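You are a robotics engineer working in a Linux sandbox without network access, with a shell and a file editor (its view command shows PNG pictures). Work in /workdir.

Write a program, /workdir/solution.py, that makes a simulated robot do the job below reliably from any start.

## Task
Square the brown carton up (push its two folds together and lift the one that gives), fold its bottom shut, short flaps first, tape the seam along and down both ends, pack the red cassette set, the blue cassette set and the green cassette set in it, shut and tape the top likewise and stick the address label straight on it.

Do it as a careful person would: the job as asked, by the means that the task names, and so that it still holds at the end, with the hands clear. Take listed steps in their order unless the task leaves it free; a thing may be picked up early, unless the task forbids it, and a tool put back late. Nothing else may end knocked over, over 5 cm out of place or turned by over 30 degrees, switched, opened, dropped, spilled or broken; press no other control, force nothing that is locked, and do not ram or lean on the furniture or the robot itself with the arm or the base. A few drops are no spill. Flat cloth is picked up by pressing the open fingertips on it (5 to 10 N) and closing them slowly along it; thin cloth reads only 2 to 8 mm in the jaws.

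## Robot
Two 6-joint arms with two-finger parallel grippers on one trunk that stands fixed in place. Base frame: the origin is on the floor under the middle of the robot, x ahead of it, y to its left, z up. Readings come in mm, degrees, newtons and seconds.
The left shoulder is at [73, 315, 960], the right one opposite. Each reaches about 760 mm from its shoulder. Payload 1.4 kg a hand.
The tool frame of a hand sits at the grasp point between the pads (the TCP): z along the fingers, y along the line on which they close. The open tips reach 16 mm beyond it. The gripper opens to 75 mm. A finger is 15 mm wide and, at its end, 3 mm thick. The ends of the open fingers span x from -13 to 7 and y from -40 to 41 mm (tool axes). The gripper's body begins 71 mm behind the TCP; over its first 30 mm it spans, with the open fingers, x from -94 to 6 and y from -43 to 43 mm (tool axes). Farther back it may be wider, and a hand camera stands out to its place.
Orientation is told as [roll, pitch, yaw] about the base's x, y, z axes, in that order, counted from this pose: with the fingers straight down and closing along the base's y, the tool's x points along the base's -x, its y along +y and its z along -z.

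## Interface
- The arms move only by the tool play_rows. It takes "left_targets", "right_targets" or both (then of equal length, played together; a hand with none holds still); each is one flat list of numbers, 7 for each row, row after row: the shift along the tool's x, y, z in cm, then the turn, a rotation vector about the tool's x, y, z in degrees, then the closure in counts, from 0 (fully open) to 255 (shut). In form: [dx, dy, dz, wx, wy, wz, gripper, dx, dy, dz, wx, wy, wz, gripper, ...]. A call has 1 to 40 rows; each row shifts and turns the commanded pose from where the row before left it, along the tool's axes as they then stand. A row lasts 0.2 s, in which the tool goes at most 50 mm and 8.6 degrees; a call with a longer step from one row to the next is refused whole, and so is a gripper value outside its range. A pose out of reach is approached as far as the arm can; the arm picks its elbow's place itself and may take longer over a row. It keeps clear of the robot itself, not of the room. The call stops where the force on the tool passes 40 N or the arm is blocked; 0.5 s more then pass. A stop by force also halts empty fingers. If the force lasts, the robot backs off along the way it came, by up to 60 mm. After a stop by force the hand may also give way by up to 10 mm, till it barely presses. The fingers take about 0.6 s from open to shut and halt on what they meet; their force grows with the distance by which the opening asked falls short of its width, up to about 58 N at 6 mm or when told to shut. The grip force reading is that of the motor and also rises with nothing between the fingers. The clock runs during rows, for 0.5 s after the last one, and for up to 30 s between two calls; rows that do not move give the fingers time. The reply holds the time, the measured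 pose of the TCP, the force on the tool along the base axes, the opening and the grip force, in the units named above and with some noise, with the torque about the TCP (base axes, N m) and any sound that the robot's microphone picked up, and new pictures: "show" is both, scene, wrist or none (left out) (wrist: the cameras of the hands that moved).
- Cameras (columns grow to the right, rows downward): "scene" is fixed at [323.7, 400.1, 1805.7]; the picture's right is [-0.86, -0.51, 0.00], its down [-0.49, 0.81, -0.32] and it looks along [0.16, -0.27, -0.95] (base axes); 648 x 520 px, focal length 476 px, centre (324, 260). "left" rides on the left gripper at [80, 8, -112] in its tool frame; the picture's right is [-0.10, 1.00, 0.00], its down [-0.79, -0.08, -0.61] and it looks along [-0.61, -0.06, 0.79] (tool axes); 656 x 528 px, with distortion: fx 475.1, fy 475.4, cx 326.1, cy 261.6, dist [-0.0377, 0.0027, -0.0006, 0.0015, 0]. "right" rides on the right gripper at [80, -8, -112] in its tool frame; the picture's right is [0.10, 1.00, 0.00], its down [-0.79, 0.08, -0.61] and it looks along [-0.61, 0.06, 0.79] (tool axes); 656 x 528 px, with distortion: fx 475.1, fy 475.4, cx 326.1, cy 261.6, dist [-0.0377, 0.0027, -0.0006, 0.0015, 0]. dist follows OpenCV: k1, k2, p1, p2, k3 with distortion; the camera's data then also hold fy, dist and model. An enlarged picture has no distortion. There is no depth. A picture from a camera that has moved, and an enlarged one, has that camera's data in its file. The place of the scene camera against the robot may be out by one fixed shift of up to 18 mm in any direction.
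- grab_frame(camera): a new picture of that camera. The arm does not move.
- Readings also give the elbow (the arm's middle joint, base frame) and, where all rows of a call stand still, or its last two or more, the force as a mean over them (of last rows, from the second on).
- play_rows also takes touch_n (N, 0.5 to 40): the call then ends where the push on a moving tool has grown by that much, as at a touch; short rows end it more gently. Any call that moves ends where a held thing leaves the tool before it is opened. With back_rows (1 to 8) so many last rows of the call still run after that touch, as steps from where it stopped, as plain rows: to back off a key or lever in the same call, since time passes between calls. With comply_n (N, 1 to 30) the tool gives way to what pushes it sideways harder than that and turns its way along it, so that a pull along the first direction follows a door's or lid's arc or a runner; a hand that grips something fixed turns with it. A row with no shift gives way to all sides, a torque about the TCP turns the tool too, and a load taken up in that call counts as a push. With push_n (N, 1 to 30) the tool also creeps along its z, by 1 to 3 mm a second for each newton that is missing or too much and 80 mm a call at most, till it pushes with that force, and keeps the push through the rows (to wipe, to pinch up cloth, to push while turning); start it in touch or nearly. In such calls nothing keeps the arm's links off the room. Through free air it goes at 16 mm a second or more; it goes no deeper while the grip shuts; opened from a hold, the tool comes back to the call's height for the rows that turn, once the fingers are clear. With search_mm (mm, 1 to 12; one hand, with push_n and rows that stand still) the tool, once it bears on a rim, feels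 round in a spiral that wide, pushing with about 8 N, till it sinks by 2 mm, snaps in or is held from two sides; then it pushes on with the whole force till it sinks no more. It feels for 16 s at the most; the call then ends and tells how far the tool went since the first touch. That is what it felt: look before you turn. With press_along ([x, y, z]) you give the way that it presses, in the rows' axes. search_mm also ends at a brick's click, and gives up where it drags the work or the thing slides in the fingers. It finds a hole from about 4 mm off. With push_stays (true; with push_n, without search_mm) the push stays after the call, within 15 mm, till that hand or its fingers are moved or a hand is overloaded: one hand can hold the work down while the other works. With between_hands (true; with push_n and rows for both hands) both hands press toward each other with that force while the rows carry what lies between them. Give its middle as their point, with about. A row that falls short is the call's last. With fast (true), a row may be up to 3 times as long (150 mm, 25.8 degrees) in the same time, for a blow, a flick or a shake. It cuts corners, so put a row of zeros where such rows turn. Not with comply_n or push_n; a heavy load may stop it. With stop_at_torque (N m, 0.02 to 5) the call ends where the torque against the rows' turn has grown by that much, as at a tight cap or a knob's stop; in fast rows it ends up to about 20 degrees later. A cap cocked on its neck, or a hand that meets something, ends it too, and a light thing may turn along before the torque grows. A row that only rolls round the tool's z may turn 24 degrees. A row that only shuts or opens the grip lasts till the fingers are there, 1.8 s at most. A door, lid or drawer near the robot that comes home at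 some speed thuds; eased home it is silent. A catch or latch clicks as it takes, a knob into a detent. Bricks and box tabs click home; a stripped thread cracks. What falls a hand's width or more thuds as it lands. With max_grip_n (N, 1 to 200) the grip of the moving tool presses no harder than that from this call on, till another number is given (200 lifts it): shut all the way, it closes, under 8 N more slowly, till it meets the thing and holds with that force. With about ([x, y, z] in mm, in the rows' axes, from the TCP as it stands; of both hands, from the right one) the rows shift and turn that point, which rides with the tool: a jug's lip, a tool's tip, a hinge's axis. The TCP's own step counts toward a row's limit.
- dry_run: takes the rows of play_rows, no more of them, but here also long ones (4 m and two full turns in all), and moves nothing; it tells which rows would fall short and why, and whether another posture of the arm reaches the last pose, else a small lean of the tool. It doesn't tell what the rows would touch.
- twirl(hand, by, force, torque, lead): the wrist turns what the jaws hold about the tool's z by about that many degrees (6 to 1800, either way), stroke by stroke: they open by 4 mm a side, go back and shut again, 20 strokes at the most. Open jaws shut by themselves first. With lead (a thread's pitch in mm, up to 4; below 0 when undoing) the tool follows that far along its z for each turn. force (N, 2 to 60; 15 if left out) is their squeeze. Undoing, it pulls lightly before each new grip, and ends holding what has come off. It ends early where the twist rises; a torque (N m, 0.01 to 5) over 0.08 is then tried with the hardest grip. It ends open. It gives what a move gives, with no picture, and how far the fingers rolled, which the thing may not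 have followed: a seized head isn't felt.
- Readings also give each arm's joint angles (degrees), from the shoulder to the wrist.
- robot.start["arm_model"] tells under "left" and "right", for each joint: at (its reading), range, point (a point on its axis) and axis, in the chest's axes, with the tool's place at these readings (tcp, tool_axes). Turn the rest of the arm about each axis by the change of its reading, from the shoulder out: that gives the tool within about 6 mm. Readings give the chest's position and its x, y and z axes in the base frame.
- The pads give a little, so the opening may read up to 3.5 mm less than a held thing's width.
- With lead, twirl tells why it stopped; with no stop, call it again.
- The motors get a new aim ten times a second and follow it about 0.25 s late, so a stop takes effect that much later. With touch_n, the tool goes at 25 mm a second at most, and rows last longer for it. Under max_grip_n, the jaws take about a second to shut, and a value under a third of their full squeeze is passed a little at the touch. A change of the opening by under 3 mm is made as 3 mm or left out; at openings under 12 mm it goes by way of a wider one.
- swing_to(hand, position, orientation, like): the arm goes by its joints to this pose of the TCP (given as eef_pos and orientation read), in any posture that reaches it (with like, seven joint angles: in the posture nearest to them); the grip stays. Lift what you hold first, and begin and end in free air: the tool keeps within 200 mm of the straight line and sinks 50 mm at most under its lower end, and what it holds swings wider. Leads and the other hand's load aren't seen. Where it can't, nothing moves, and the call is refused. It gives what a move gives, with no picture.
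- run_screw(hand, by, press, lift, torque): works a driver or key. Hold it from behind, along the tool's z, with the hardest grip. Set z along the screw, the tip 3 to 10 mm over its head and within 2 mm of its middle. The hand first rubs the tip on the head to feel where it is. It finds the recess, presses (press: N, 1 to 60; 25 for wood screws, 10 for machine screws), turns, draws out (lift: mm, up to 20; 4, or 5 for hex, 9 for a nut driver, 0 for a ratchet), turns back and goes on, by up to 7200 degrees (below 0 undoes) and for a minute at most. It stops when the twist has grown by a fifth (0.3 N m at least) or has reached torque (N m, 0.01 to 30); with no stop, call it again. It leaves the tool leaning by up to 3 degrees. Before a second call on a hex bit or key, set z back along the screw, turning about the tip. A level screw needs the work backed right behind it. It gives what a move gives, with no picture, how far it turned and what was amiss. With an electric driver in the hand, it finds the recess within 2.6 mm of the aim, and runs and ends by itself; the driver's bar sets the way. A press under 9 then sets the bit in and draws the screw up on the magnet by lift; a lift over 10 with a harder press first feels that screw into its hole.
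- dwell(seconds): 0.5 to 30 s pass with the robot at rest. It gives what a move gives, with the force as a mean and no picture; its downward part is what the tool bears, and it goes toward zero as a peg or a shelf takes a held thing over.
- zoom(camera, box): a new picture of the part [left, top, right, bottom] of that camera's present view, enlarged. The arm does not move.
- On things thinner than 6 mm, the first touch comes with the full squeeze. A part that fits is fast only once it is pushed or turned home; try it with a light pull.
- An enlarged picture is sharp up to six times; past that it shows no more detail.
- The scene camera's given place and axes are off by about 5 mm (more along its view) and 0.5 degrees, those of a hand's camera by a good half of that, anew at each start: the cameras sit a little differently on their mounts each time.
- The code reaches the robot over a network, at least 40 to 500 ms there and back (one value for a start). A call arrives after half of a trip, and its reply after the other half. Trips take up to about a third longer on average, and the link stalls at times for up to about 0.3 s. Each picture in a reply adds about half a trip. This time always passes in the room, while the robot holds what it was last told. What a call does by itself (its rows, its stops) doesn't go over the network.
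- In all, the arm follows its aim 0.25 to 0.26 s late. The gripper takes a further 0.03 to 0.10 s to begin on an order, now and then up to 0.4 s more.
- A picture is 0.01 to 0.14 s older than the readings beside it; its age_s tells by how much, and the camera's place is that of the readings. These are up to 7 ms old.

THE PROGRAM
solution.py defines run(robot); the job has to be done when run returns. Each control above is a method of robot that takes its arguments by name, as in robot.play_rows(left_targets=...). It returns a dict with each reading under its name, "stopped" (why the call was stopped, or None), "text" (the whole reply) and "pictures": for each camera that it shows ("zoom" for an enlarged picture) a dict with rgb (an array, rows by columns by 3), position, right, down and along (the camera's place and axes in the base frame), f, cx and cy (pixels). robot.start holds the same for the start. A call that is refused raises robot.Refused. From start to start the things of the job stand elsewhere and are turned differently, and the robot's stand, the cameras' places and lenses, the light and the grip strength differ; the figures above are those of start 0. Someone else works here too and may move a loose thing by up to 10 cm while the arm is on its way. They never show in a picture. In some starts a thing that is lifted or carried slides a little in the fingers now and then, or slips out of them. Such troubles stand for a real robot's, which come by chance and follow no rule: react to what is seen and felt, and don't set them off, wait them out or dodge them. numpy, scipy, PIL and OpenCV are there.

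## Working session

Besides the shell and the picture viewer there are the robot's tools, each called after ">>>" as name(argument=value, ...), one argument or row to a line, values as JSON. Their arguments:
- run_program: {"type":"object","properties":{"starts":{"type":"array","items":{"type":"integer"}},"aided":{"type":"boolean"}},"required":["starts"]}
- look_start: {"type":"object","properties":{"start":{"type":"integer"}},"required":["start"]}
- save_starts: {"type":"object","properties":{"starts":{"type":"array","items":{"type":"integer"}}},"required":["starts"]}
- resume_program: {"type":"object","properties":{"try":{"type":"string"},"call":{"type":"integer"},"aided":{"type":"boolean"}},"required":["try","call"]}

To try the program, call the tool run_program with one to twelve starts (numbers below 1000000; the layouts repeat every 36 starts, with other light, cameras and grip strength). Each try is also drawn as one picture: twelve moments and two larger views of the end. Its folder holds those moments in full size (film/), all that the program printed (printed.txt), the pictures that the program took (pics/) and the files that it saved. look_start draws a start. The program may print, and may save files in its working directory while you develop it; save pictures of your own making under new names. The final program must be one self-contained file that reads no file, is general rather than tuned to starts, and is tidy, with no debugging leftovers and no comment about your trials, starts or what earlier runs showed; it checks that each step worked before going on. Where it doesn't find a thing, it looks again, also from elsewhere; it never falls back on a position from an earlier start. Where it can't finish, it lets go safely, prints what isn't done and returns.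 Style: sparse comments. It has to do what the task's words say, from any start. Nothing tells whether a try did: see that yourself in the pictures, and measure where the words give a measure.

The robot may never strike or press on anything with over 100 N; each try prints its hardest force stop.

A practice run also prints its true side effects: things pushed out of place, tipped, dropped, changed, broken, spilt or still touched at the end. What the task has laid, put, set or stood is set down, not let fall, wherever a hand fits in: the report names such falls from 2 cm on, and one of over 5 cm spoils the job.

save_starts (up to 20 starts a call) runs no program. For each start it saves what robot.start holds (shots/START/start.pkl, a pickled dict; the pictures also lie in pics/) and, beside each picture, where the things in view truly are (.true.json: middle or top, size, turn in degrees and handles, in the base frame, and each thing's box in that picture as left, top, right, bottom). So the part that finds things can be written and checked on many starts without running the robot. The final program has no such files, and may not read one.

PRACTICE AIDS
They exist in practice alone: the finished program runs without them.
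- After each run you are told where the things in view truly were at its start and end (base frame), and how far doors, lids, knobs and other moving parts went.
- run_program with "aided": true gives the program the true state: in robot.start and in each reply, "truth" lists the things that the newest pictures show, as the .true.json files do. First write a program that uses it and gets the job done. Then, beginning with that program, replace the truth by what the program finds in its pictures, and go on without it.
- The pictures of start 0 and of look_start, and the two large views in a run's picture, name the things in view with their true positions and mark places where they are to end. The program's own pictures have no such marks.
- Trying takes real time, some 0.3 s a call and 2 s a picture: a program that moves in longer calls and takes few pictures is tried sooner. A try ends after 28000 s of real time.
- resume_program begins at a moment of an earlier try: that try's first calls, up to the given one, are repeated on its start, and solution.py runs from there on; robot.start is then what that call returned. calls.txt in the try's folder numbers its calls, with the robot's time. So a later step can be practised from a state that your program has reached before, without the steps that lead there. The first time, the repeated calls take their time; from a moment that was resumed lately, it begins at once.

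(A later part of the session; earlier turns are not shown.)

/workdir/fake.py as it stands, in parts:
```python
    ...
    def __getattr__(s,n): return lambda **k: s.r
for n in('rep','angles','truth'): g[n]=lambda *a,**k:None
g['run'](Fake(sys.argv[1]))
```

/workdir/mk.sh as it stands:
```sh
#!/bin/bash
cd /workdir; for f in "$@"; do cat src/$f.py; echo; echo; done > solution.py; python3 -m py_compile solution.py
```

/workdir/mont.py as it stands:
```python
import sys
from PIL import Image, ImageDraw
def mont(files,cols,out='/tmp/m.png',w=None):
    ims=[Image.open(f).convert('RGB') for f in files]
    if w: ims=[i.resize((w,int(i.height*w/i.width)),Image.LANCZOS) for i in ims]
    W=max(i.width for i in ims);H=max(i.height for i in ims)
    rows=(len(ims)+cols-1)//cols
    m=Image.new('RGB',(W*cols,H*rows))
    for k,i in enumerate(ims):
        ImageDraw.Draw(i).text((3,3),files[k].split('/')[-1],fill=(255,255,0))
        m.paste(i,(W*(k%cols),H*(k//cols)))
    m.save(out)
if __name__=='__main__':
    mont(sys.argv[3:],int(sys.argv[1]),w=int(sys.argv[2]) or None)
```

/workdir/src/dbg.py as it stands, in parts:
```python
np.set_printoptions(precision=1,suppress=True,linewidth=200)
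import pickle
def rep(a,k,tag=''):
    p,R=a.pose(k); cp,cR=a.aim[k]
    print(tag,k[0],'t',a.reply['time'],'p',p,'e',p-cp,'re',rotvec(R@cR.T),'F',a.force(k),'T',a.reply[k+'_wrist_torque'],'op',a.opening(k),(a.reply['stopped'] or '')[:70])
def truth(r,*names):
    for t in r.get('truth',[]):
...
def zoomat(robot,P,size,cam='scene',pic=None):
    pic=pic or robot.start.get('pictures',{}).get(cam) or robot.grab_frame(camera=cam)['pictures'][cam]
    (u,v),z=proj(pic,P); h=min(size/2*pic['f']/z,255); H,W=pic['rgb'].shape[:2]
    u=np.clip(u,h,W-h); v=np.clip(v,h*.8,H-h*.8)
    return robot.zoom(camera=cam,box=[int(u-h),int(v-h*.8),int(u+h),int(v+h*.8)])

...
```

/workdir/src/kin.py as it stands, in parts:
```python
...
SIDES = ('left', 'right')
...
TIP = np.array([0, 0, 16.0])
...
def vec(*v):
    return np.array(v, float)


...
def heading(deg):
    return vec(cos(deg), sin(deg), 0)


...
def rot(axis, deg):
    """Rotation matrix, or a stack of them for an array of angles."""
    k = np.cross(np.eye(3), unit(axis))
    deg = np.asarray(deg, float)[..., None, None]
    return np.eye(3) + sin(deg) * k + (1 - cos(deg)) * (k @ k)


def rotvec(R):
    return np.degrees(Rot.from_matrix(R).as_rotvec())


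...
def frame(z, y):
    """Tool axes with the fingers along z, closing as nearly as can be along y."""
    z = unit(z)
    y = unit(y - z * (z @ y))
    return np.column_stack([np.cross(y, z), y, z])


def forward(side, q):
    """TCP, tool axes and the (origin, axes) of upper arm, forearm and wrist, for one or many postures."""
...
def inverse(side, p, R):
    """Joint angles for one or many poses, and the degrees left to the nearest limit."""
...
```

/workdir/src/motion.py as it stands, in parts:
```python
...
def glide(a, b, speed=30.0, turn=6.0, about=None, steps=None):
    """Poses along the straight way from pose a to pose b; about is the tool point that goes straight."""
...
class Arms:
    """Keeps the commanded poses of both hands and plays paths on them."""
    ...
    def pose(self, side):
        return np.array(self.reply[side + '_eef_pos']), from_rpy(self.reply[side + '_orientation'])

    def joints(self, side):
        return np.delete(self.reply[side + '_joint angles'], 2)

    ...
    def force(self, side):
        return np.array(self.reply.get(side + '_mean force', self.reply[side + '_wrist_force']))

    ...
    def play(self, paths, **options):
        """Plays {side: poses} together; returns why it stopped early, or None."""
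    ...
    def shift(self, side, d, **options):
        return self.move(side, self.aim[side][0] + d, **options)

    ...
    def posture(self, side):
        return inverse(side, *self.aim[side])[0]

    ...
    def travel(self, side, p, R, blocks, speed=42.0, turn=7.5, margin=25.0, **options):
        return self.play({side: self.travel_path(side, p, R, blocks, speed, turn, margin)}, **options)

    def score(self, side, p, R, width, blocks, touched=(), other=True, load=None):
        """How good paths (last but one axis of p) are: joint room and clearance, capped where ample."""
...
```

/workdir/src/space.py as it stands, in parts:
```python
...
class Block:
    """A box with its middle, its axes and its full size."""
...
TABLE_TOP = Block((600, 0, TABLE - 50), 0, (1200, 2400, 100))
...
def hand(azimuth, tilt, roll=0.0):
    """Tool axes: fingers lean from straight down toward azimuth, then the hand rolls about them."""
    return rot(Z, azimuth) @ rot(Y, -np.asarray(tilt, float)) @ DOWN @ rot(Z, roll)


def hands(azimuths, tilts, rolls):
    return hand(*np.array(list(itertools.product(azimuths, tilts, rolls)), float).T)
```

View /tmp/m.png

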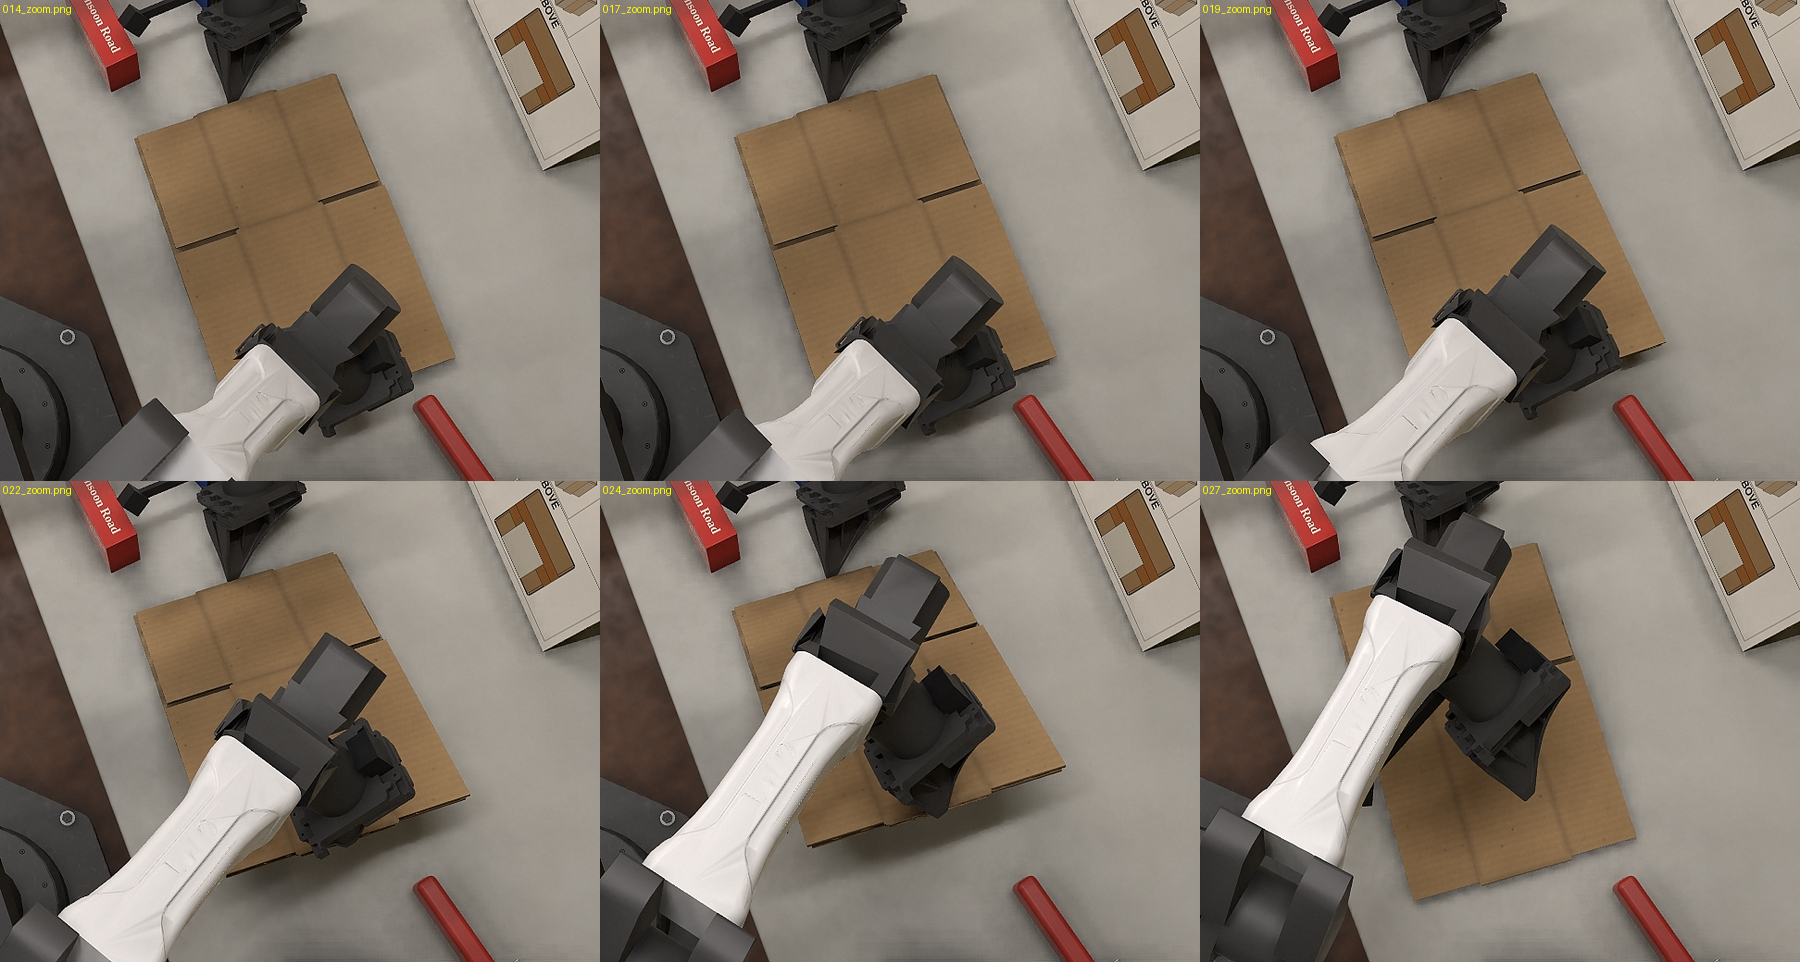

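```bash
cd /workdir
cat >> src/kin.py <<'E'


def jacobian(side, q):
    """Shift in mm and turn in degrees of the tool for each degree of each joint."""
    p, R, _ = forward(side, np.vstack([q, q + 0.01 * np.eye(6)]))
    return np.hstack([p[1:] - p[0], rotvec(R[1:] @ R[0].T)]).T / 0.01
E
cat >> src/dbg.py <<'E'
def torq(a,k):
    q=a.joints(k); J=jacobian(k,q)
    tau=J[:3].T@a.force(k)/1000*57.3+J[3:].T@np.array(a.reply[k+'_wrist_torque'])
    print('   dq',q-a.posture(k),'tau',np.array2string(tau,precision=2))
def wall(r):
    return [(t['name'][13:],t['now']) for t in r.get('truth',[]) if 'wall' in t['name']][:1],[(t['centre'],t['tilt']) for t in r.get('truth',[]) if t['name']=='brown carton']
E
cat > src/x1.py <<'E'
OB=[Block((382,279,776),-84,(112,37,72)),Block((552,309,776),20,(112,37,72)),Block((572,446,776),102,(112,37,72)),Block((400,-304,777),-113,(120,140,76)),Block((589,-357,769),-79,(307,125,58)),Block((884,165,873),-94,(420,193,265))]
def run(robot):
    a=Arms(robot)
    c=vec(490,52,740); u=heading(-92); v=np.cross(Z,u)
    Rs=hands(range(-180,180,10),range(30,65,5),range(-180,180,10))
    def pick(side,tips,bonus):
        p=np.array(tips)[None]-(Rs@TIP)[:,None]
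        sc=a.score(side,p,Rs[:,None],0,OB,[TABLE_TOP],other=False)
        i=np.argmax(np.minimum(sc,6)*5+bonus); print(side,sc[i],Rs[i].T.round(2).tolist()); return Rs[i]
    RL=pick('left',[c-u*102+Z*2,c-u*115+Z*60],30*(Rs[:,:,2]@u)-20*abs(Rs[:,2,0]))
    RR=pick('right',[c+u*255+Z*2,c+u*240+Z*45],-30*(Rs[:,:,2]@u)-20*abs(Rs[:,2,0]))
    pl=c-u*112-RL@TIP; pr=c+u*252-RR@TIP
    a.closure={s:255 for s in SIDES}; base={}
    for s,p,R in(('left',pl,RL),('right',pr,RR)):
        a.travel(s,p+Z*50,R,OB+[TABLE_TOP]); a.shift(s,-Z*35,speed=15)
        a.shift(s,-Z*30,touch_n=4,speed=3); rep(a,s); base[s]=(a.aim[s][0],R)
    D={'left':u,'right':-u}
    for hl,hr in((1,6),(1,3),(3,8),(3,5)):
        h={'left':hl,'right':hr}
        a.play({s:glide(a.aim[s],(base[s][0]+Z*(h[s]+1),base[s][1]),5) for s in SIDES})
        for k in range(8):
            paths={}
            for s in SIDES:
                p,R=a.pose(s); e=base[s][0]+Z*h[s]-p; e-=u*(e@u)
                w=rotvec(base[s][1]@R.T); F=-a.force(s)@D[s]
                adv=0 if F>30 else 7
                q0=a.posture(s); q1=inverse(s,p+e+D[s]*adv,base[s][1])[0]
                goal=forward(s,q0+(q1-a.joints(s)))[:2]
                paths[s]=glide(a.aim[s],goal,steps=4)+[goal]*2
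            a.play(paths,show='scene'); print(hl,hr,k,wall(a.reply),a.force('left'),a.force('right'),[(a.pose(s)[0]-base[s][0]).round(1).tolist() for s in SIDES],a.reply['stopped'])
            if a.reply['stopped'] or wall(a.reply)[0][0][1]%170>12: break
        for s in SIDES: torq(a,s)
        zoomat(robot,c-u*100,150)
        if 12<wall(a.reply)[0][0][1]<168: return
E
./mk.sh kin space motion dbg x1; sed -i "s/for n in('rep','angles','truth')/for n in('rep','angles','truth','torq')/; s/^g\['run'\]/g['wall']=lambda r:([('x',2)],0)\ng['run']/" fake.py; python3 fake.py 25 | grep -v None
```

```text
left 7.298910854756748 [[-0.98, 0.17, -0.0], [0.11, 0.63, -0.77], [-0.13, -0.75, -0.64]]
right 6.865444182167455 [[0.17, -0.98, -0.0], [-0.75, -0.13, -0.64], [0.63, 0.11, -0.77]]
```

>>> run_program(
  starts=[25],
  aided=true,
)

```text
start 25: the program ran to its end; ended at 87 s after 46 calls; force stops 0; side effects: post carton back is still touched; post carton front bottom is still touched; picture: runs/011_start25/film.png
truly, at the start (base frame, mm): brown carton middle [490.0, 52.0, 742.0], turned -92.0 degrees; cassette set middle [382.0, 279.0, 776.0], turned -84.0 degrees; brown carton inside top [448.0, 54.0, 813.0], turned -92.0 degrees; cassette set middle [552.0, 309.0, 776.0], turned 20.0 degrees; cassette set middle [572.0, 446.0, 776.0], turned 102.0 degrees; address label middle [381.0, -296.0, 815.0], turned -113.0 degrees; brown carton back bottom flap middle [401.0, -85.0, 751.0], turned to 0.0 degrees (shut 90.0, open 0.0); brown carton right bottom flap middle [403.0, -115.0, 744.0], turned to -0.0 degrees (shut 90.0, open 0.0); brown carton front bottom flap middle [406.0, 55.0, 742.0], turned to 0.0 degrees (shut 90.0, open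 0.0); brown carton left bottom flap middle [411.0, 85.0, 748.0], turned to 0.0 degrees (shut 90.0, open 0.0); brown carton back wall middle [484.0, -88.0, 751.0], turned to 178.0 degrees (shut 90.0, open 0.0); brown carton left wall middle [491.0, 82.0, 748.0], turned to 2.0 degrees (shut 90.0, open 0.0); label feeder middle [405.0, -306.0, 777.0], turned -113.0 degrees; brown carton back top flap middle [568.0, -91.0, 751.0], turned to 0.0 degrees (shut 90.0, open 0.0); brown carton front top flap middle [573.0, 49.0, 742.0], turned to 0.0 degrees (shut 90.0, open 0.0); brown carton left top flap middle [571.0, 79.0, 748.0], turned to 0.0 degrees (shut 90.0, open 0.0)
truly, at the end (base frame, mm): brown carton middle [551.0, -3.0, 745.0], turned -113.0 degrees; cassette set middle [382.0, 279.0, 776.0], turned -84.0 degrees; brown carton inside top [512.0, 11.0, 817.0], turned -113.0 degrees; cassette set middle [552.0, 309.0, 776.0], turned 20.0 degrees; cassette set middle [572.0, 446.0, 776.0], turned 102.0 degrees; address label middle [381.0, -296.0, 815.0], turned -113.0 degrees; brown carton right wall middle [485.0, -160.0, 742.0], turned to 2.0 degrees (shut 90.0, open 0.0); brown carton back wall middle [497.0, -132.0, 749.0], turned to 178.0 degrees (shut 90.0, open 0.0); brown carton right bottom flap middle [412.0, -129.0, 742.0], turned to 0.2 degrees (shut 90.0, open 0.0); brown carton left bottom flap middle [489.0, 56.0, 753.0], turned to -0.2 degrees (shut 90.0, open 0.0); brown carton back bottom flap middle [420.0, -100.0, 749.0], turned to -0.0 degrees (shut 90.0, open 0.0); brown carton back top flap middle [574.0, -165.0, 749.0], turned to 0.0 degrees (shut 90.0, open 0.0); brown carton front bottom flap middle [474.0, 29.0, 746.0], turned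 to 0.6 degrees (shut 90.0, open 0.0); brown carton left wall middle [563.0, 24.0, 753.0], turned to 2.0 degrees (shut 90.0, open 0.0); label feeder middle [405.0, -306.0, 777.0], turned -113.0 degrees; brown carton front top flap middle [629.0, -36.0, 745.0], turned to 0.0 degrees (shut 90.0, open 0.0)
truly, parts that move: brown carton back bottom flap turns from 90 (shut) to 0 (open) degrees: 0 at the start, 0 to 0 on the way, -0 at the end; brown carton right bottom flap turns from 90 (shut) to 0 (open) degrees: -0 at the start, -0 to 0.2 on the way, 0.2 at the end; brown carton front bottom flap turns from 90 (shut) to 0 (open) degrees: 0 at the start, 0 to 0.6 on the way, 0.6 at the end; brown carton left bottom flap turns from 90 (shut) to 0 (open) degrees: 0 at the start, -0.2 to 0 on the way, -0.2 at the end; brown carton back wall turns from 90 (shut) to 0 (open) degrees: 178 at the start, 178 to 178 on the way, 178 at the end; brown carton left wall turns from 90 (shut) to 0 (open) degrees: 2 at the start, 2 to 2 on the way, 2 at the end; brown carton back top flap turns from 90 (shut) to 0 (open) degrees: 0 at the start, 0 to 0 on the way, 0 at the end; brown carton front top flap turns from 90 (shut) to 0 (open) degrees: 0 at the start, 0 to 0 on the way, 0 at the end
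)], [([527.0, -23.0, 745.0], 2)]) [-1.1  0.1  0.3] [-0.7 -0.5  1.1] [[-1.6, -6.1, 2.1], [-0.7, 6.7, 8.4]] None
3 8 1 ([('back wall', 178.0)], [([527.0, -22.0, 745.0], 2)]) [ 1.6  0.1 -0.9] [-0.9 -0.9  1.6] [[-1.5, -13.7, 2.1], [0.9, 13.3, 8.5]] None
3 8 2 ([('back wall', 178.0)], [([529.0, -19.0, 745.0], 2)]) [ 0.   0.3 -0.4] [ 0.5 -0.1  1. ] [[-0.7, -20.7, 2.7], [1.6, 18.5, 8.4]] None
3 8 3 ([('back wall', 178.0)], [([531.0, -16.0, 745.0], 2)]) [ 0.4  0.  -0.6] [-0.9 -0.7  1.2] [[-1.0, -27.2, 3.1], [1.5, 27.4, 8.6]] None
3 8 4 ([('back wall', 178.0)], [([533.0, -13.0, 745.0], 2)]) [-0.6  0.1 -0.3] [-0.7 -0.8  1.9] [[-0.5, -33.6, 2.9], [1.7, 35.2, 9.0]] None
3 8 5 ([('back wall', 178.0)], [([535.0, -9.0, 745.0], 2)]) [ 2.6 -0.2 -0.9] [-1.1 -1.4  2.6] [[-1.6, -40.3, 1.8], [3.3, 40.8, 8.5]] None
3 8 6 ([('back wall', 178.0)], [([541.0, -5.0, 745.0], 2)]) [-1.2  0.6  0. ] [-0.8 -1.6  3.1] [[-0.7, -48.1, 4.5], [2.4, 47.8, 8.5]] None
3 8 7 ([('back wall', 178.0)], [([540.0, -4.0, 745.0], 2)]) [3.3 3.5 0.1] [-0.8 -2.2  2.4] [[-2.2, -52.5, 1.3], [1.7, 52.2, 8.7]] None
   dq [-0.3 -0.6  1.5 -0.8  0.7 -0.6] tau [-2.08 -0.66 -0.82 -0.51  0.36 -0.13]
   dq [-0.3 -0.7 -0.   0.2  1.3 -0.4] tau [-0.86 -0.63  0.13  0.01  0.53  0.  ]
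3 5 0 ([('back wall', 178.0)], [([536.0, -32.0, 745.0], 2)]) [-2.7 -0.4  1.1] [-0.7 -1.5  2.7] [[-1.0, -6.3, 3.4], [0.5, 5.7, 7.9]] None
3 5 1 ([('back wall', 178.0)], [([537.0, -27.0, 745.0], 2)]) [-1.1  0.  -0.2] [-1.7 -2.3  4.6] [[-2.3, -13.2, 0.9], [1.6, 11.3, 7.2]] None
3 5 2 ([('back wall', 178.0)], [([539.0, -22.0, 745.0], 2)]) [ 1.9  0.2 -1. ] [-1.  -2.2  4.1] [[0.2, -20.4, 1.7], [3.4, 17.2, 7.2]] None
3 5 3 ([('back wall', 178.0)], [([542.0, -14.0, 745.0], 2)]) [ 2.6  0.5 -0.7] [-3.8 -1.7  7.7] [[-0.9, -26.8, 3.2], [4.7, 25.1, 6.8]] None
3 5 4 ([('back wall', 178.0)], [([548.0, -9.0, 745.0], 2)]) [ 2.2  0.1 -0.3] [-0.8 -2.5  6.3] [[-1.5, -33.1, 2.8], [2.4, 33.4, 6.6]] None
3 5 5 ([('back wall', 178.0)], [([548.0, -6.0, 745.0], 2)]) [ 2.4  0.4 -0.9] [-2.  -3.   7.8] [[-1.6, -39.7, 2.1], [2.7, 37.5, 6.7]] None
3 5 6 ([('back wall', 178.0)], [([551.0, -3.0, 745.0], 2)]) [-0.   3.5 -0.3] [-0.7 -4.1  8.5] [[-0.5, -43.9, 1.7], [2.6, 41.7, 6.6]] None
3 5 7 ([('back wall', 178.0)], [([551.0, -3.0, 745.0], 2)]) [3.7 7.6 0.9] [-0.3 -4.8  7.2] [[-0.4, -45.8, 1.6], [2.1, 44.9, 6.8]] None
   dq [-0.6 -0.2  0.7  0.2  2.1 -1.3] tau [-3.89 -0.96 -0.93 -0.44  0.75 -0.23]
   dq [-0.4 -1.2 -0.1 -1.6  5.  -1.1] tau [-1.99 -2.5  -0.75 -0.54  1.29 -0.17]
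```

```bash
cd /workdir; head -23 runs/011_start25/printed.txt | tail -21| cut -c1-150; python3 mont.py 2 600 $(ls runs/011_start25/pics/*scene.png | sed -n '3p') $(ls runs/011_start25/pics/*zoom.png | head -1)
```

```text
 l t 7.8 p [495.5 174.3 750.9] e [0. 0. 0.] re [0. 0. 0.] F [2.6 1.2 0.2] T [-0.02, -0.01, 0.01] op 0.0 stopped in row 8 (left hand): the force on the
 r t 15.4 p [ 474.2 -200.8  746.9] e [0. 0. 0.] re [0. 0. 0.] F [ 0.6 -0.6 -1.7] T [0.03, -0.04, -0.02] op 0.0 stopped in row 10 (right hand): the for
1 6 0 ([('left wall', 2.0)], [([488.0, 54.0, 742.0], 0)]) [-0.8  0.2 -0.2] [-0.6 -1.1  1. ] [[-0.7, -7.3, 0.7], [-0.2, 5.9, 6.7]] None
1 6 1 ([('left wall', 2.0)], [([489.0, 54.0, 743.0], 1)]) [-0.7  2.7  0.4] [-0.4 -2.3  1.6] [[0.1, -11.0, 0.4], [0.2, 7.9, 6.5]] None
1 6 2 ([('left wall', 2.0)], [([490.0, 53.0, 743.0], 1)]) [4.4 7.6 2.6] [-0.6 -5.2  0.9] [[1.0, -13.9, 0.6], [-0.8, 8.0, 6.5]] None
1 6 3 ([('left wall', 2.0)], [([490.0, 52.0, 743.0], 1)]) [ 2.2 10.9  4.9] [-0.4 -6.7  1.6] [[0.6, -16.3, 0.1], [-0.3, 7.6, 6.4]] None
1 6 4 ([('left wall', 2.0)], [([487.0, 48.0, 743.0], 1)]) [ 3.  12.5  5.4] [-0.6 -9.6  2.3] [[-2.6, -20.1, -0.1], [-0.1, 5.6, 6.7]] None
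1 6 5 ([('left wall', 2.0)], [([487.0, 46.0, 743.0], 1)]) [ 0.7 15.1  6.1] [ -0.2 -12.4   3.3] [[-1.9, -23.7, -0.2], [-1.0, 4.0, 6.3]] None
1 6 6 ([('back wall', 178.0)], [([488.0, 27.0, 747.0], 2)]) [-1.1  2.2 -0.1] [-0.5 -2.   1.6] [[-1.0, -42.4, 2.1], [4.2, 41.7, 8.6]] None
1 6 7 ([('back wall', 178.0)], [([487.0, 18.0, 746.0], 2)]) [-1.2  2.2 -0.8] [-0.9 -1.9  2.7] [[-1.2, -51.8, 1.7], [2.7, 53.9, 8.4]] None
   dq [-0.3  0.5 -0.7  0.5  1.2 -0.9] tau [-0.73  0.61  0.51  0.18  0.35 -0.12]
   dq [ 0.  -0.7  0.5 -0.5  1.3 -0.4] tau [-0.64 -0.8   0.01 -0.09  0.46 -0.06]
1 3 0 ([('back wall', 178.0)], [([528.0, -27.0, 745.0], 2)]) [0.3 0.3 0.4] [-1.8 -1.   5.7] [[-1.8, -8.2, 0.5], [2.0, 7.4, 7.3]] None
1 3 1 ([('back wall', 178.0)], [([528.0, -25.0, 745.0], 2)]) [2.5 1.8 0.5] [-3.1 -2.7  7.5] [[-1.8, -13.6, 0.2], [4.2, 9.5, 6.5]] None
1 3 2 ([('back wall', 178.0)], [([532.0, -20.0, 745.0], 2)]) [-0.7  0.3  0. ] [-2.5 -2.6  8.3] [[-0.7, -19.8, 0.7], [4.1, 15.6, 6.3]] None
1 3 3 ([('back wall', 178.0)], [([534.0, -14.0, 745.0], 2)]) [2.5 1.8 0.1] [-1.7 -4.1  9.2] [[-0.9, -25.5, 0.6], [4.0, 22.4, 5.9]] None
1 3 4 ([('back wall', 178.0)], [([535.0, -10.0, 745.0], 2)]) [0.6 0.2 0.5] [-0.1 -4.6  9.7] [[0.9, -33.6, 3.3], [3.4, 26.9, 5.9]] None
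1 3 5 ([('back wall', 178.0)], [([538.0, -4.0, 745.0], 2)]) [2.9 2.3 1.5] [-3.1 -4.4 13.1] [[-2.8, -39.9, 0.6], [4.0, 33.3, 5.7]] None
1 3 6 ([('back wall', 178.0)], [([538.0, 2.0, 745.0], 2)]) [-1.6  0.1  0.3] [-0.7 -5.7 12.4] [[-1.4, -49.2, 0.9], [4.0, 40.0, 5.1]] None
1 3 7 ([('back wall', 178.0)], [([538.0, 3.0, 745.0], 2)]) [3.8 5.8 1.9] [-1.3 -7.5 14.4] [[-0.7, -51.4, 1.0], [3.7, 41.2, 5.0]] None
   dq [-0.5  0.1 -0.2  0.7  0.2 -1. ] tau [-3.18 -1.48 -1.19 -0.45  0.34 -0.13]
```

View /tmp/m.png

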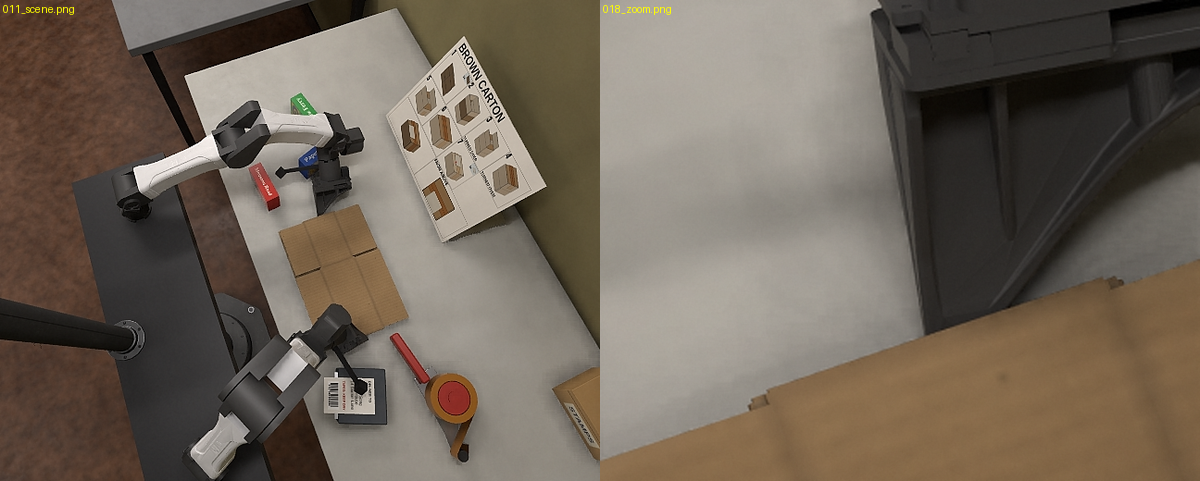

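```bash
cd /workdir; cat > src/x1.py <<'E'
OB=[Block((382,279,776),-84,(112,37,72)),Block((552,309,776),20,(112,37,72)),Block((572,446,776),102,(112,37,72)),Block((400,-304,777),-113,(120,140,76)),Block((589,-357,769),-79,(307,125,58)),Block((884,165,873),-94,(420,193,265))]
def run(robot):
    a=Arms(robot)
    c=vec(490,52,740); u=heading(-92); v=np.cross(Z,u)
    RL=rot(u,15)@frame(-Z,-v); RR=rot(u,15)@frame(-Z,v)
    if RL[0,2]<0: RL=rot(u,-30)@RL; RR=rot(u,-30)@RR
    if RL[:,0]@u<0: RL,RR=RR,RL
    pl=c-u*114-RL@TIP; pr=c+u*254-RR@TIP
    a.closure={s:255 for s in SIDES}; base={}
    for s,p,R in(('left',pl,RL),('right',pr,RR)):
        print(a.score(s,p[None,None],R[None,None],0,OB,[TABLE_TOP],other=False),inverse(s,p,R))
        a.travel(s,p+Z*50,R,OB+[TABLE_TOP]); a.shift(s,-Z*35,speed=15)
        a.shift(s,-Z*30,touch_n=4,speed=3); rep(a,s); base[s]=(a.aim[s][0],R)
    D={'left':u,'right':-u}
    a.play({s:glide(a.aim[s],(base[s][0]+Z*3,base[s][1]),5) for s in SIDES})
    for k in range(22):
        paths={}
        for s in SIDES:
            p,R=a.pose(s); e=base[s][0]+Z*1.5-p; along=-e@D[s]; e-=u*(e@u)
            F=-a.force(s)@D[s]
            adv=0 if F>28 else (7 if along<14 else 3)
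            q0=a.posture(s); q1=inverse(s,p+e+D[s]*adv,base[s][1])[0]
            goal=forward(s,q0+(q1-a.joints(s)))[:2]
            paths[s]=glide(a.aim[s],goal,steps=3)+[goal]*2
        a.play(paths,show='scene'); print(k,wall(a.reply),a.force('left'),a.force('right'),[(a.pose(s)[0]-base[s][0]).round(1).tolist() for s in SIDES],[rotvec(a.pose(s)[1]@base[s][1].T).round().tolist()[0] for s in SIDES],a.reply['stopped'] or '')
        if a.reply['stopped'] or 12<wall(a.reply)[0][0][1]<168: break
    for s in SIDES: torq(a,s)
    zoomat(robot,c+u*70,500)
E
./mk.sh kin space motion dbg x1; python3 fake.py 25 | grep -v "('x"
```

```text
[14.8] (array([ 12.8,  41.2, 105.2,  18.8,  92.8, 100.5]), np.float64(17.530390164613394))
[-9.9] (array([  8.5,  37.8, 111.7,  15.7,  92.7, 100.2]), np.float64(17.826068517299404))
```

>>> run_program(
  starts=[25],
  aided=true,
)

```text
start 25: the program ran to its end; ended at 50 s after 30 calls; force stops 0; side effects: post carton left is still touched; picture: runs/012_start25/film.png
truly, at the start (base frame, mm): brown carton middle [490.0, 52.0, 742.0], turned -92.0 degrees; cassette set middle [382.0, 279.0, 776.0], turned -84.0 degrees; brown carton inside top [448.0, 54.0, 813.0], turned -92.0 degrees; cassette set middle [552.0, 309.0, 776.0], turned 20.0 degrees; cassette set middle [572.0, 446.0, 776.0], turned 102.0 degrees; address label middle [381.0, -296.0, 815.0], turned -113.0 degrees; brown carton back bottom flap middle [401.0, -85.0, 751.0], turned to 0.0 degrees (shut 90.0, open 0.0); brown carton right bottom flap middle [403.0, -115.0, 744.0], turned to -0.0 degrees (shut 90.0, open 0.0); brown carton front bottom flap middle [406.0, 55.0, 742.0], turned to 0.0 degrees (shut 90.0, open 0.0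); brown carton left bottom flap middle [411.0, 85.0, 748.0], turned to 0.0 degrees (shut 90.0, open 0.0); brown carton back wall middle [484.0, -88.0, 751.0], turned to 178.0 degrees (shut 90.0, open 0.0); brown carton left wall middle [491.0, 82.0, 748.0], turned to 2.0 degrees (shut 90.0, open 0.0); label feeder middle [405.0, -306.0, 777.0], turned -113.0 degrees; brown carton back top flap middle [568.0, -91.0, 751.0], turned to 0.0 degrees (shut 90.0, open 0.0); brown carton front top flap middle [573.0, 49.0, 742.0], turned to 0.0 degrees (shut 90.0, open 0.0); brown carton left top flap middle [571.0, 79.0, 748.0], turned to 0.0 degrees (shut 90.0, open 0.0)
truly, at the end (base frame, mm): brown carton middle [489.0, 0.0, 742.0], turned -93.0 degrees; cassette set middle [382.0, 279.0, 776.0], turned -84.0 degrees; brown carton inside top [447.0, 3.0, 814.0], turned -93.0 degrees; cassette set middle [552.0, 309.0, 776.0], turned 20.0 degrees; cassette set middle [572.0, 446.0, 776.0], turned 102.0 degrees; address label middle [381.0, -296.0, 815.0], turned -113.0 degrees; brown carton back wall middle [481.0, -140.0, 751.0], turned to 178.0 degrees (shut 90.0, open 0.0); brown carton left wall middle [491.0, 30.0, 748.0], turned to 2.0 degrees (shut 90.0, open 0.0); brown carton back bottom flap middle [397.0, -135.0, 751.0], turned to 0.0 degrees (shut 90.0, open 0.0); brown carton back top flap middle [565.0, -144.0, 750.0], turned to 0.1 degrees (shut 90.0, open 0.0); brown carton left bottom flap middle [411.0, 35.0, 748.0], turned to 0.0 degrees (shut 90.0, open 0.0); brown carton left top flap middle [570.0, 26.0, 748.0], turned to 0.0 degrees (shut 90.0, open 0.0); brown carton front bottom flap middle [405.0, 5.0, 742.0], turned to 0.0 degrees (shut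 90.0, open 0.0); brown carton front top flap middle [572.0, -5.0, 742.0], turned to 0.0 degrees (shut 90.0, open 0.0); label feeder middle [405.0, -306.0, 777.0], turned -113.0 degrees; red tape gun middle [589.0, -361.0, 769.0], turned -78.0 degrees
truly, parts that move: brown carton back bottom flap turns from 90 (shut) to 0 (open) degrees: 0 at the start, 0 to 0 on the way, 0 at the end; brown carton right bottom flap turns from 90 (shut) to 0 (open) degrees: -0 at the start, -0.1 to -0 on the way, -0.1 at the end; brown carton front bottom flap turns from 90 (shut) to 0 (open) degrees: 0 at the start, 0 to 0 on the way, 0 at the end; brown carton left bottom flap turns from 90 (shut) to 0 (open) degrees: 0 at the start, 0 to 0 on the way, 0 at the end; brown carton back wall turns from 90 (shut) to 0 (open) degrees: 178 at the start, 178 to 178 on the way, 178 at the end; brown carton left wall turns from 90 (shut) to 0 (open) degrees: 2 at the start, 2 to 2 on the way, 2 at the end; brown carton back top flap turns from 90 (shut) to 0 (open) degrees: 0 at the start, 0 to 0.1 on the way, 0.1 at the end; brown carton front top flap turns from 90 (shut) to 0 (open) degrees: 0 at the start, 0 to 0 on the way, 0 at the end
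0)]) [-1.6  0.9  0.7] [-0.3 -0.4  0.4] [[-0.7, -28.2, 1.5], [0.4, 27.3, 0.9]] [0.0, 0.0] 
6 ([('back wall', 178.0)], [([489.0, 31.0, 742.0], 0)]) [-1.7  1.5  1.3] [-0.1 -0.1  0.1] [[-1.6, -31.6, 1.6], [1.1, 30.0, 1.4]] [0.0, -0.0] 
7 ([('back wall', 178.0)], [([489.0, 31.0, 742.0], 0)]) [-2.   1.9  1.5] [-0.4 -0.2  0.1] [[-1.2, -32.7, 1.2], [1.5, 33.0, 2.4]] [0.0, 0.0] 
8 ([('back wall', 178.0)], [([489.0, 30.0, 742.0], 0)]) [0.2 2.5 4.9] [-1.4 -0.7  0.2] [[-1.3, -33.6, 0.6], [2.2, 36.0, 3.9]] [0.0, -0.0] 
9 ([('back wall', 178.0)], [([489.0, 30.0, 742.0], 0)]) [-1.2  4.   3.9] [-0.6 -0.2  0.8] [[-1.1, -34.2, 0.8], [1.3, 38.9, 1.4]] [1.0, -0.0] 
10 ([('back wall', 178.0)], [([488.0, 21.0, 742.0], 0)]) [0.7 0.5 0. ] [-1.2 -0.5  0.7] [[-1.6, -41.8, 2.6], [2.3, 40.9, 0.0]] [-1.0, -0.0] 
11 ([('back wall', 178.0)], [([489.0, 18.0, 742.0], 0)]) [-1.   0.7  0.5] [-0.3 -0.5 -0.7] [[0.0, -45.2, 2.9], [1.1, 45.2, 0.7]] [-1.0, 0.0] 
12 ([('back wall', 178.0)], [([488.0, 16.0, 742.0], 0)]) [-1.2  2.3  1.8] [ 0.9  0.2 -0.5] [[-1.1, -47.4, 2.0], [1.6, 48.2, 2.2]] [0.0, 0.0] 
13 ([('back wall', 178.0)], [([487.0, 14.0, 742.0], 0)]) [0.4 1.3 1.6] [0.2 0.1 0.2] [[-2.9, -49.8, 1.0], [1.6, 51.4, 1.9]] [0.0, 0.0] 
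14 ([('back wall', 178.0)], [([487.0, 14.0, 742.0], 0)]) [-2.6  3.9  5. ] [-1.2 -0.9  0.3] [[-3.0, -50.7, 0.3], [1.9, 54.0, 2.3]] [0.0, 0.0] 
15 ([('back wall', 178.0)], [([487.0, 14.0, 742.0], 0)]) [-1.8  4.8  5.9] [-1.5 -0.6  0.1] [[-2.9, -51.1, 0.4], [3.5, 58.1, 1.2]] [1.0, -0.0] 
16 ([('back wall', 178.0)], [([488.0, 5.0, 742.0], 0)]) [-1.   1.3  0.7] [-0.6 -0.3  0.2] [[-1.7, -59.3, 1.1], [1.6, 60.9, 1.4]] [-1.0, 0.0] 
17 ([('back wall', 178.0)], [([489.0, 0.0, 742.0], 0)]) [-0.8  1.5  0.1] [-1.3 -0.4  0.1] [[0.0, -63.8, 2.4], [2.2, 64.0, 1.7]] [-1.0, 0.0] 
18 ([('back wall', 178.0)], [([489.0, 0.0, 742.0], 0)]) [-0.6  2.7  1.8] [ 0.4 -0.1  0.1] [[-0.3, -64.3, 1.7], [1.8, 65.2, 1.8]] [0.0, -0.0] 
19 ([('back wall', 178.0)], [([489.0, 0.0, 742.0], 0)]) [0.5 3.6 4.4] [-1.1 -0.8  0.4] [[-0.5, -65.1, 1.4], [2.4, 68.9, 1.5]] [1.0, 0.0] 
20 ([('back wall', 178.0)], [([489.0, 0.0, 742.0], 0)]) [1.8 4.5 4.5] [-0.2 -0.2 -0. ] [[-0.8, -65.5, 1.3], [3.3, 72.5, 1.6]] [1.0, 0.0] 
21 ([('back wall', 178.0)], [([489.0, 0.0, 742.0], 0)]) [2.6 3.3 3.1] [-1.2 -0.4 -0. ] [[-0.7, -65.4, 1.5], [2.6, 77.2, 1.7]] [1.0, -0.0] 
   dq [-0.4 -0.  -0.3 -0.3  3.4  0.5] tau [-1.97 -1.61 -1.28 -0.48  0.68  0.14]
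   dq [ 0.   0.1  0.2 -0.6 -0.5  0.3] tau [ 0.04  0.2   0.46  0.26 -0.02 -0.06]
```

```bash
cd /workdir; python3 - <<'E'
s=open('src/x1.py').read()
s="OB=[Block((334,405,776),-81,(112,37,72)),Block((346,212,776),174,(112,37,72)),Block((508,344,776),-116,(112,37,72)),Block((325,-416,777),-71,(120,140,76)),Block((570,-400,769),-79,(307,125,58)),Block((850,50,873),-94,(420,193,265))]\n"+s.split('\n',1)[1]
s=s.replace("c=vec(490,52,740); u=heading(-92)","c=vec(487,71,740); u=heading(-88)")
s=s.replace("print(a.score(s,p[None,None],R[None,None],0,OB,[TABLE_TOP],other=False),inverse(s,p,R))","assert a.score(s,p[None,None],R[None,None],0,OB,[TABLE_TOP],other=False)>4")
s=s.replace("        if a.reply['stopped'] or","        if a.reply['stopped'] or along>45 or")
open('src/x1.py','w').write(s)
s=open('src/dbg.py').read()
s=s.replace("import pickle\n","import pickle\n_log=open('log.txt','w')\n_print=print\ndef print(*a): _print(*a,file=_log,flush=True)\n")
open('src/dbg.py','w').write(s)
E
cat > log.sh <<'E'
#!/bin/bash
cd /workdir; d=$(ls -dt runs/* | head -1); echo $d; cut -c1-${2:-190} $d/log.txt | tail -${1:-60}
E
chmod +x log.sh; ./mk.sh kin space motion dbg x1; python3 fake.py 13 | grep -v "('x"
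```

```text
(no output)
```

>>> run_program(
  starts=[13],
  aided=true,
)

```text
start 13: the program ran to its end; ended at 50 s after 30 calls; force stops 0; side effects: post carton back is still touched; post carton left is still touched; picture: runs/013_start13/film.png
truly, at the start (base frame, mm): brown carton middle [487.0, 71.0, 742.0], turned -88.0 degrees; cassette set middle [334.0, 405.0, 776.0], turned -81.0 degrees; brown carton inside top [444.0, 70.0, 813.0], turned -88.0 degrees; cassette set middle [346.0, 212.0, 776.0], turned 174.0 degrees; cassette set middle [508.0, 344.0, 776.0], turned -116.0 degrees; address label middle [305.0, -424.0, 815.0], turned -71.0 degrees; brown carton back bottom flap middle [408.0, -72.0, 751.0], turned to 0.0 degrees (shut 90.0, open 0.0); brown carton front bottom flap middle [403.0, 68.0, 742.0], turned to 0.0 degrees (shut 90.0, open 0.0); brown carton left bottom flap middle [406.0, 98.0, 748.0], turned to 0.0 degrees (shut 90.0, open 0.0); brown carton back wall middle [492.0, -68.0, 751.0], turned to 178.0 degrees (shut 90.0, open 0.0); brown carton left wall middle [485.0, 102.0, 748.0], turned to 2.0 degrees (shut 90.0, open 0.0); brown carton back top flap middle [576.0, -65.0, 751.0], turned to 0.0 degrees (shut 90.0, open 0.0); brown carton front top flap middle [570.0, 75.0, 742.0], turned to 0.0 degrees (shut 90.0, open 0.0); brown carton left top flap middle [565.0, 105.0, 748.0], turned to 0.0 degrees (shut 90.0, open 0.0); label feeder middle [330.0, -416.0, 777.0], turned -71.0 degrees
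truly, at the end (base frame, mm): brown carton middle [486.0, 71.0, 742.0], turned -88.0 degrees; cassette set middle [334.0, 405.0, 776.0], turned -81.0 degrees; brown carton inside top [444.0, 69.0, 814.0], turned -88.0 degrees; cassette set middle [346.0, 212.0, 776.0], turned 174.0 degrees; cassette set middle [508.0, 344.0, 776.0], turned -116.0 degrees; brown carton left wall middle [485.0, 101.0, 748.0], turned to 2.0 degrees (shut 90.0, open 0.0); brown carton back wall middle [491.0, -69.0, 751.0], turned to 178.0 degrees (shut 90.0, open 0.0); brown carton left bottom flap middle [405.0, 98.0, 748.0], turned to 0.0 degrees (shut 90.0, open 0.0); brown carton left top flap middle [565.0, 104.0, 748.0], turned to 0.0 degrees (shut 90.0, open 0.0); brown carton back bottom flap middle [408.0, -72.0, 751.0], turned to 0.0 degrees (shut 90.0, open 0.0); brown carton front bottom flap middle [403.0, 68.0, 742.0], turned to 0.0 degrees (shut 90.0, open 0.0); brown carton front top flap middle [570.0, 74.0, 742.0], turned to 0.0 degrees (shut 90.0, open 0.0); brown carton back top flap middle [575.0, -66.0, 751.0], turned to 0.0 degrees (shut 90.0, open 0.0); label feeder middle [330.0, -416.0, 777.0], turned -71.0 degrees; red tape gun middle [538.0, -452.0, 769.0], turned -99.0 degrees; leaflet middle [754.0, -14.0, 873.0], turned -98.0 degrees
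truly, parts that move: brown carton back bottom flap turns from 90 (shut) to 0 (open) degrees: 0 at the start, 0 to 0 on the way, 0 at the end; brown carton front bottom flap turns from 90 (shut) to 0 (open) degrees: 0 at the start, 0 to 0 on the way, 0 at the end; brown carton left bottom flap turns from 90 (shut) to 0 (open) degrees: 0 at the start, 0 to 0 on the way, 0 at the end; brown carton back wall turns from 90 (shut) to 0 (open) degrees: 178 at the start, 178 to 178 on the way, 178 at the end; brown carton left wall turns from 90 (shut) to 0 (open) degrees: 2 at the start, 2 to 2 on the way, 2 at the end; brown carton back top flap turns from 90 (shut) to 0 (open) degrees: 0 at the start, 0 to 0 on the way, 0 at the end; brown carton front top flap turns from 90 (shut) to 0 (open) degrees: 0 at the start, 0 to 0 on the way, 0 at the end; brown carton left top flap turns from 90 (shut) to 0 (open) degrees: 0 at the start, 0 to 0 on the way, 0 at the end
```

```bash
cd /workdir; ./log.sh
```

```text
runs/013_start13
 l t 6.9 p [479.6 184.1 758.6] e [0. 0. 0.] re [0. 0. 0.] F [0.2 0.5 2.4] T [0.03, 0.02, 0.0] op 0.0 stopped in row 7 (left hand): the force on the tool changed by as much
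 r t 13.1 p [ 491.1 -182.3  761. ] e [0. 0. 0.] re [0. 0. 0.] F [-1.6 -0.7  1.8] T [-0.02, 0.01, -0.02] op 0.0 stopped in row 6 (right hand): the force on the tool changed by as muc
0 ([('left wall', 2.0)], [([487.0, 71.0, 742.0], 0)]) [-1.2  0.5  0.4] [-0.7 -0.1 -0.1] [[1.0, -6.9, 3.4], [0.1, 6.7, 2.1]] [-0.0, 0.0] 
1 ([('left wall', 2.0)], [([487.0, 71.0, 742.0], 0)]) [-1.6  1.1  0.8] [-1.  -1.5  0.7] [[0.8, -11.3, 1.5], [0.8, 11.0, 2.7]] [1.0, -0.0] 
2 ([('left wall', 2.0)], [([487.0, 71.0, 742.0], 0)]) [-2.1  5.3  5. ] [-0.4 -3.7  4.2] [[0.8, -13.1, 1.0], [0.8, 12.2, 1.8]] [2.0, -1.0] 
3 ([('left wall', 2.0)], [([487.0, 71.0, 742.0], 0)]) [-1.   6.7  7.3] [-2.4 -7.2  7.6] [[0.5, -13.3, 0.1], [0.6, 13.4, 1.0]] [2.0, -2.0] 
4 ([('left wall', 2.0)], [([487.0, 71.0, 742.0], 0)]) [-2.3  9.3  5.5] [-1.1 -8.6  9. ] [[0.9, -14.6, 0.6], [0.4, 14.1, 0.6]] [2.0, -2.0] 
5 ([('left wall', 2.0)], [([487.0, 70.0, 742.0], 0)]) [-0.1  8.3  4.1] [ 0.2 -8.4  6.5] [[1.0, -14.5, 0.7], [0.5, 13.6, 0.4]] [1.0, -1.0] 
6 ([('left wall', 2.0)], [([487.0, 70.0, 742.0], 0)]) [ 0.3 10.4  6.7] [ -0.5 -12.    5. ] [[0.9, -15.0, 0.5], [0.4, 15.1, 0.7]] [1.0, -1.0] 
7 ([('left wall', 2.0)], [([487.0, 70.0, 742.0], 0)]) [-0.7 10.7  4.4] [  1.6 -10.9   6.1] [[0.7, -15.2, 0.5], [0.4, 15.1, 1.0]] [1.0, -1.0] 
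8 ([('left wall', 2.0)], [([487.0, 70.0, 742.0], 0)]) [-1.4 13.7  3.1] [ -0.7 -12.9   4.3] [[1.0, -15.9, 0.6], [-0.3, 15.7, 0.9]] [1.0, -1.0] 
9 ([('left wall', 2.0)], [([487.0, 70.0, 742.0], 0)]) [ 0.9 13.8  2.4] [  0.8 -12.6   3.7] [[1.0, -16.4, 1.1], [-0.3, 15.5, 1.1]] [1.0, -1.0] 
10 ([('left wall', 2.0)], [([487.0, 70.0, 742.0], 0)]) [-0.5 15.3  2.4] [  0.1 -14.4   4.8] [[0.7, -16.9, 1.0], [-0.5, 16.1, 0.9]] [1.0, -1.0] 
11 ([('left wall', 2.0)], [([486.0, 70.0, 742.0], 0)]) [-0.6 15.   2.7] [  1.4 -15.7   5.5] [[0.7, -16.8, 1.2], [-0.4, 16.6, 0.7]] [1.0, -0.0] 
12 ([('left wall', 2.0)], [([486.0, 71.0, 742.0], 0)]) [ 0.9 15.3  3. ] [  0.2 -16.5   5. ] [[0.6, -16.9, 1.3], [-0.5, 17.1, 0.7]] [1.0, -0.0] 
13 ([('left wall', 2.0)], [([486.0, 71.0, 742.0], 0)]) [-0.7 17.6  1.9] [ -0.5 -17.4   3.8] [[0.5, -17.5, 1.2], [-0.8, 17.6, 0.7]] [1.0, -1.0] 
14 ([('left wall', 2.0)], [([486.0, 71.0, 742.0], 0)]) [-1.  18.4  6.1] [  1.4 -19.1   5.4] [[0.4, -17.7, 0.9], [-0.8, 18.2, 1.1]] [1.0, -1.0] 
15 ([('left wall', 2.0)], [([486.0, 71.0, 742.0], 0)]) [-2.2 19.1  5. ] [  0.3 -20.8   7.2] [[0.4, -17.8, 0.9], [-1.1, 18.9, 0.9]] [0.0, -1.0] 
16 ([('left wall', 2.0)], [([486.0, 71.0, 742.0], 0)]) [-1.1 20.2  6. ] [  0.2 -21.3   5.7] [[0.4, -18.5, 1.0], [-1.2, 19.2, 1.0]] [0.0, -1.0] 
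17 ([('left wall', 2.0)], [([486.0, 71.0, 742.0], 0)]) [-1.2 21.5  7.4] [ -0.8 -21.4   5.8] [[0.2, -18.9, 0.9], [-1.1, 19.1, 0.7]] [0.0, -1.0] 
18 ([('left wall', 2.0)], [([486.0, 71.0, 742.0], 0)]) [-0.3 23.1  7.8] [  1.2 -23.2   9.6] [[0.3, -19.4, 0.6], [-1.0, 19.7, 0.9]] [1.0, -1.0] 
19 ([('left wall', 2.0)], [([486.0, 71.0, 742.0], 0)]) [-2.5 23.7  6.6] [  0.8 -23.3   8.4] [[0.3, -19.5, 0.6], [-0.9, 20.0, 1.0]] [1.0, -1.0] 
20 ([('left wall', 2.0)], [([486.0, 71.0, 742.0], 0)]) [-3.3 23.9  7.5] [ -1.4 -26.3   8.5] [[0.5, -19.5, 0.6], [-1.1, 20.6, 0.8]] [1.0, -1.0] 
21 ([('left wall', 2.0)], [([486.0, 71.0, 742.0], 0)]) [-1.4 25.   5.7] [  1.5 -26.5   9.5] [[0.6, -19.9, 1.1], [-1.2, 21.0, 0.9]] [1.0, -1.0] 
   dq [-1.6 -0.3 -0.   5.3 17.5  0.7] tau [-10.41  -0.9    1.59   1.35   4.04   0.09]
   dq [-2.1 -0.1 -0.3  4.  17.4  0.2] tau [-11.59  -3.07  -0.46   0.54   4.08   0.13]
```

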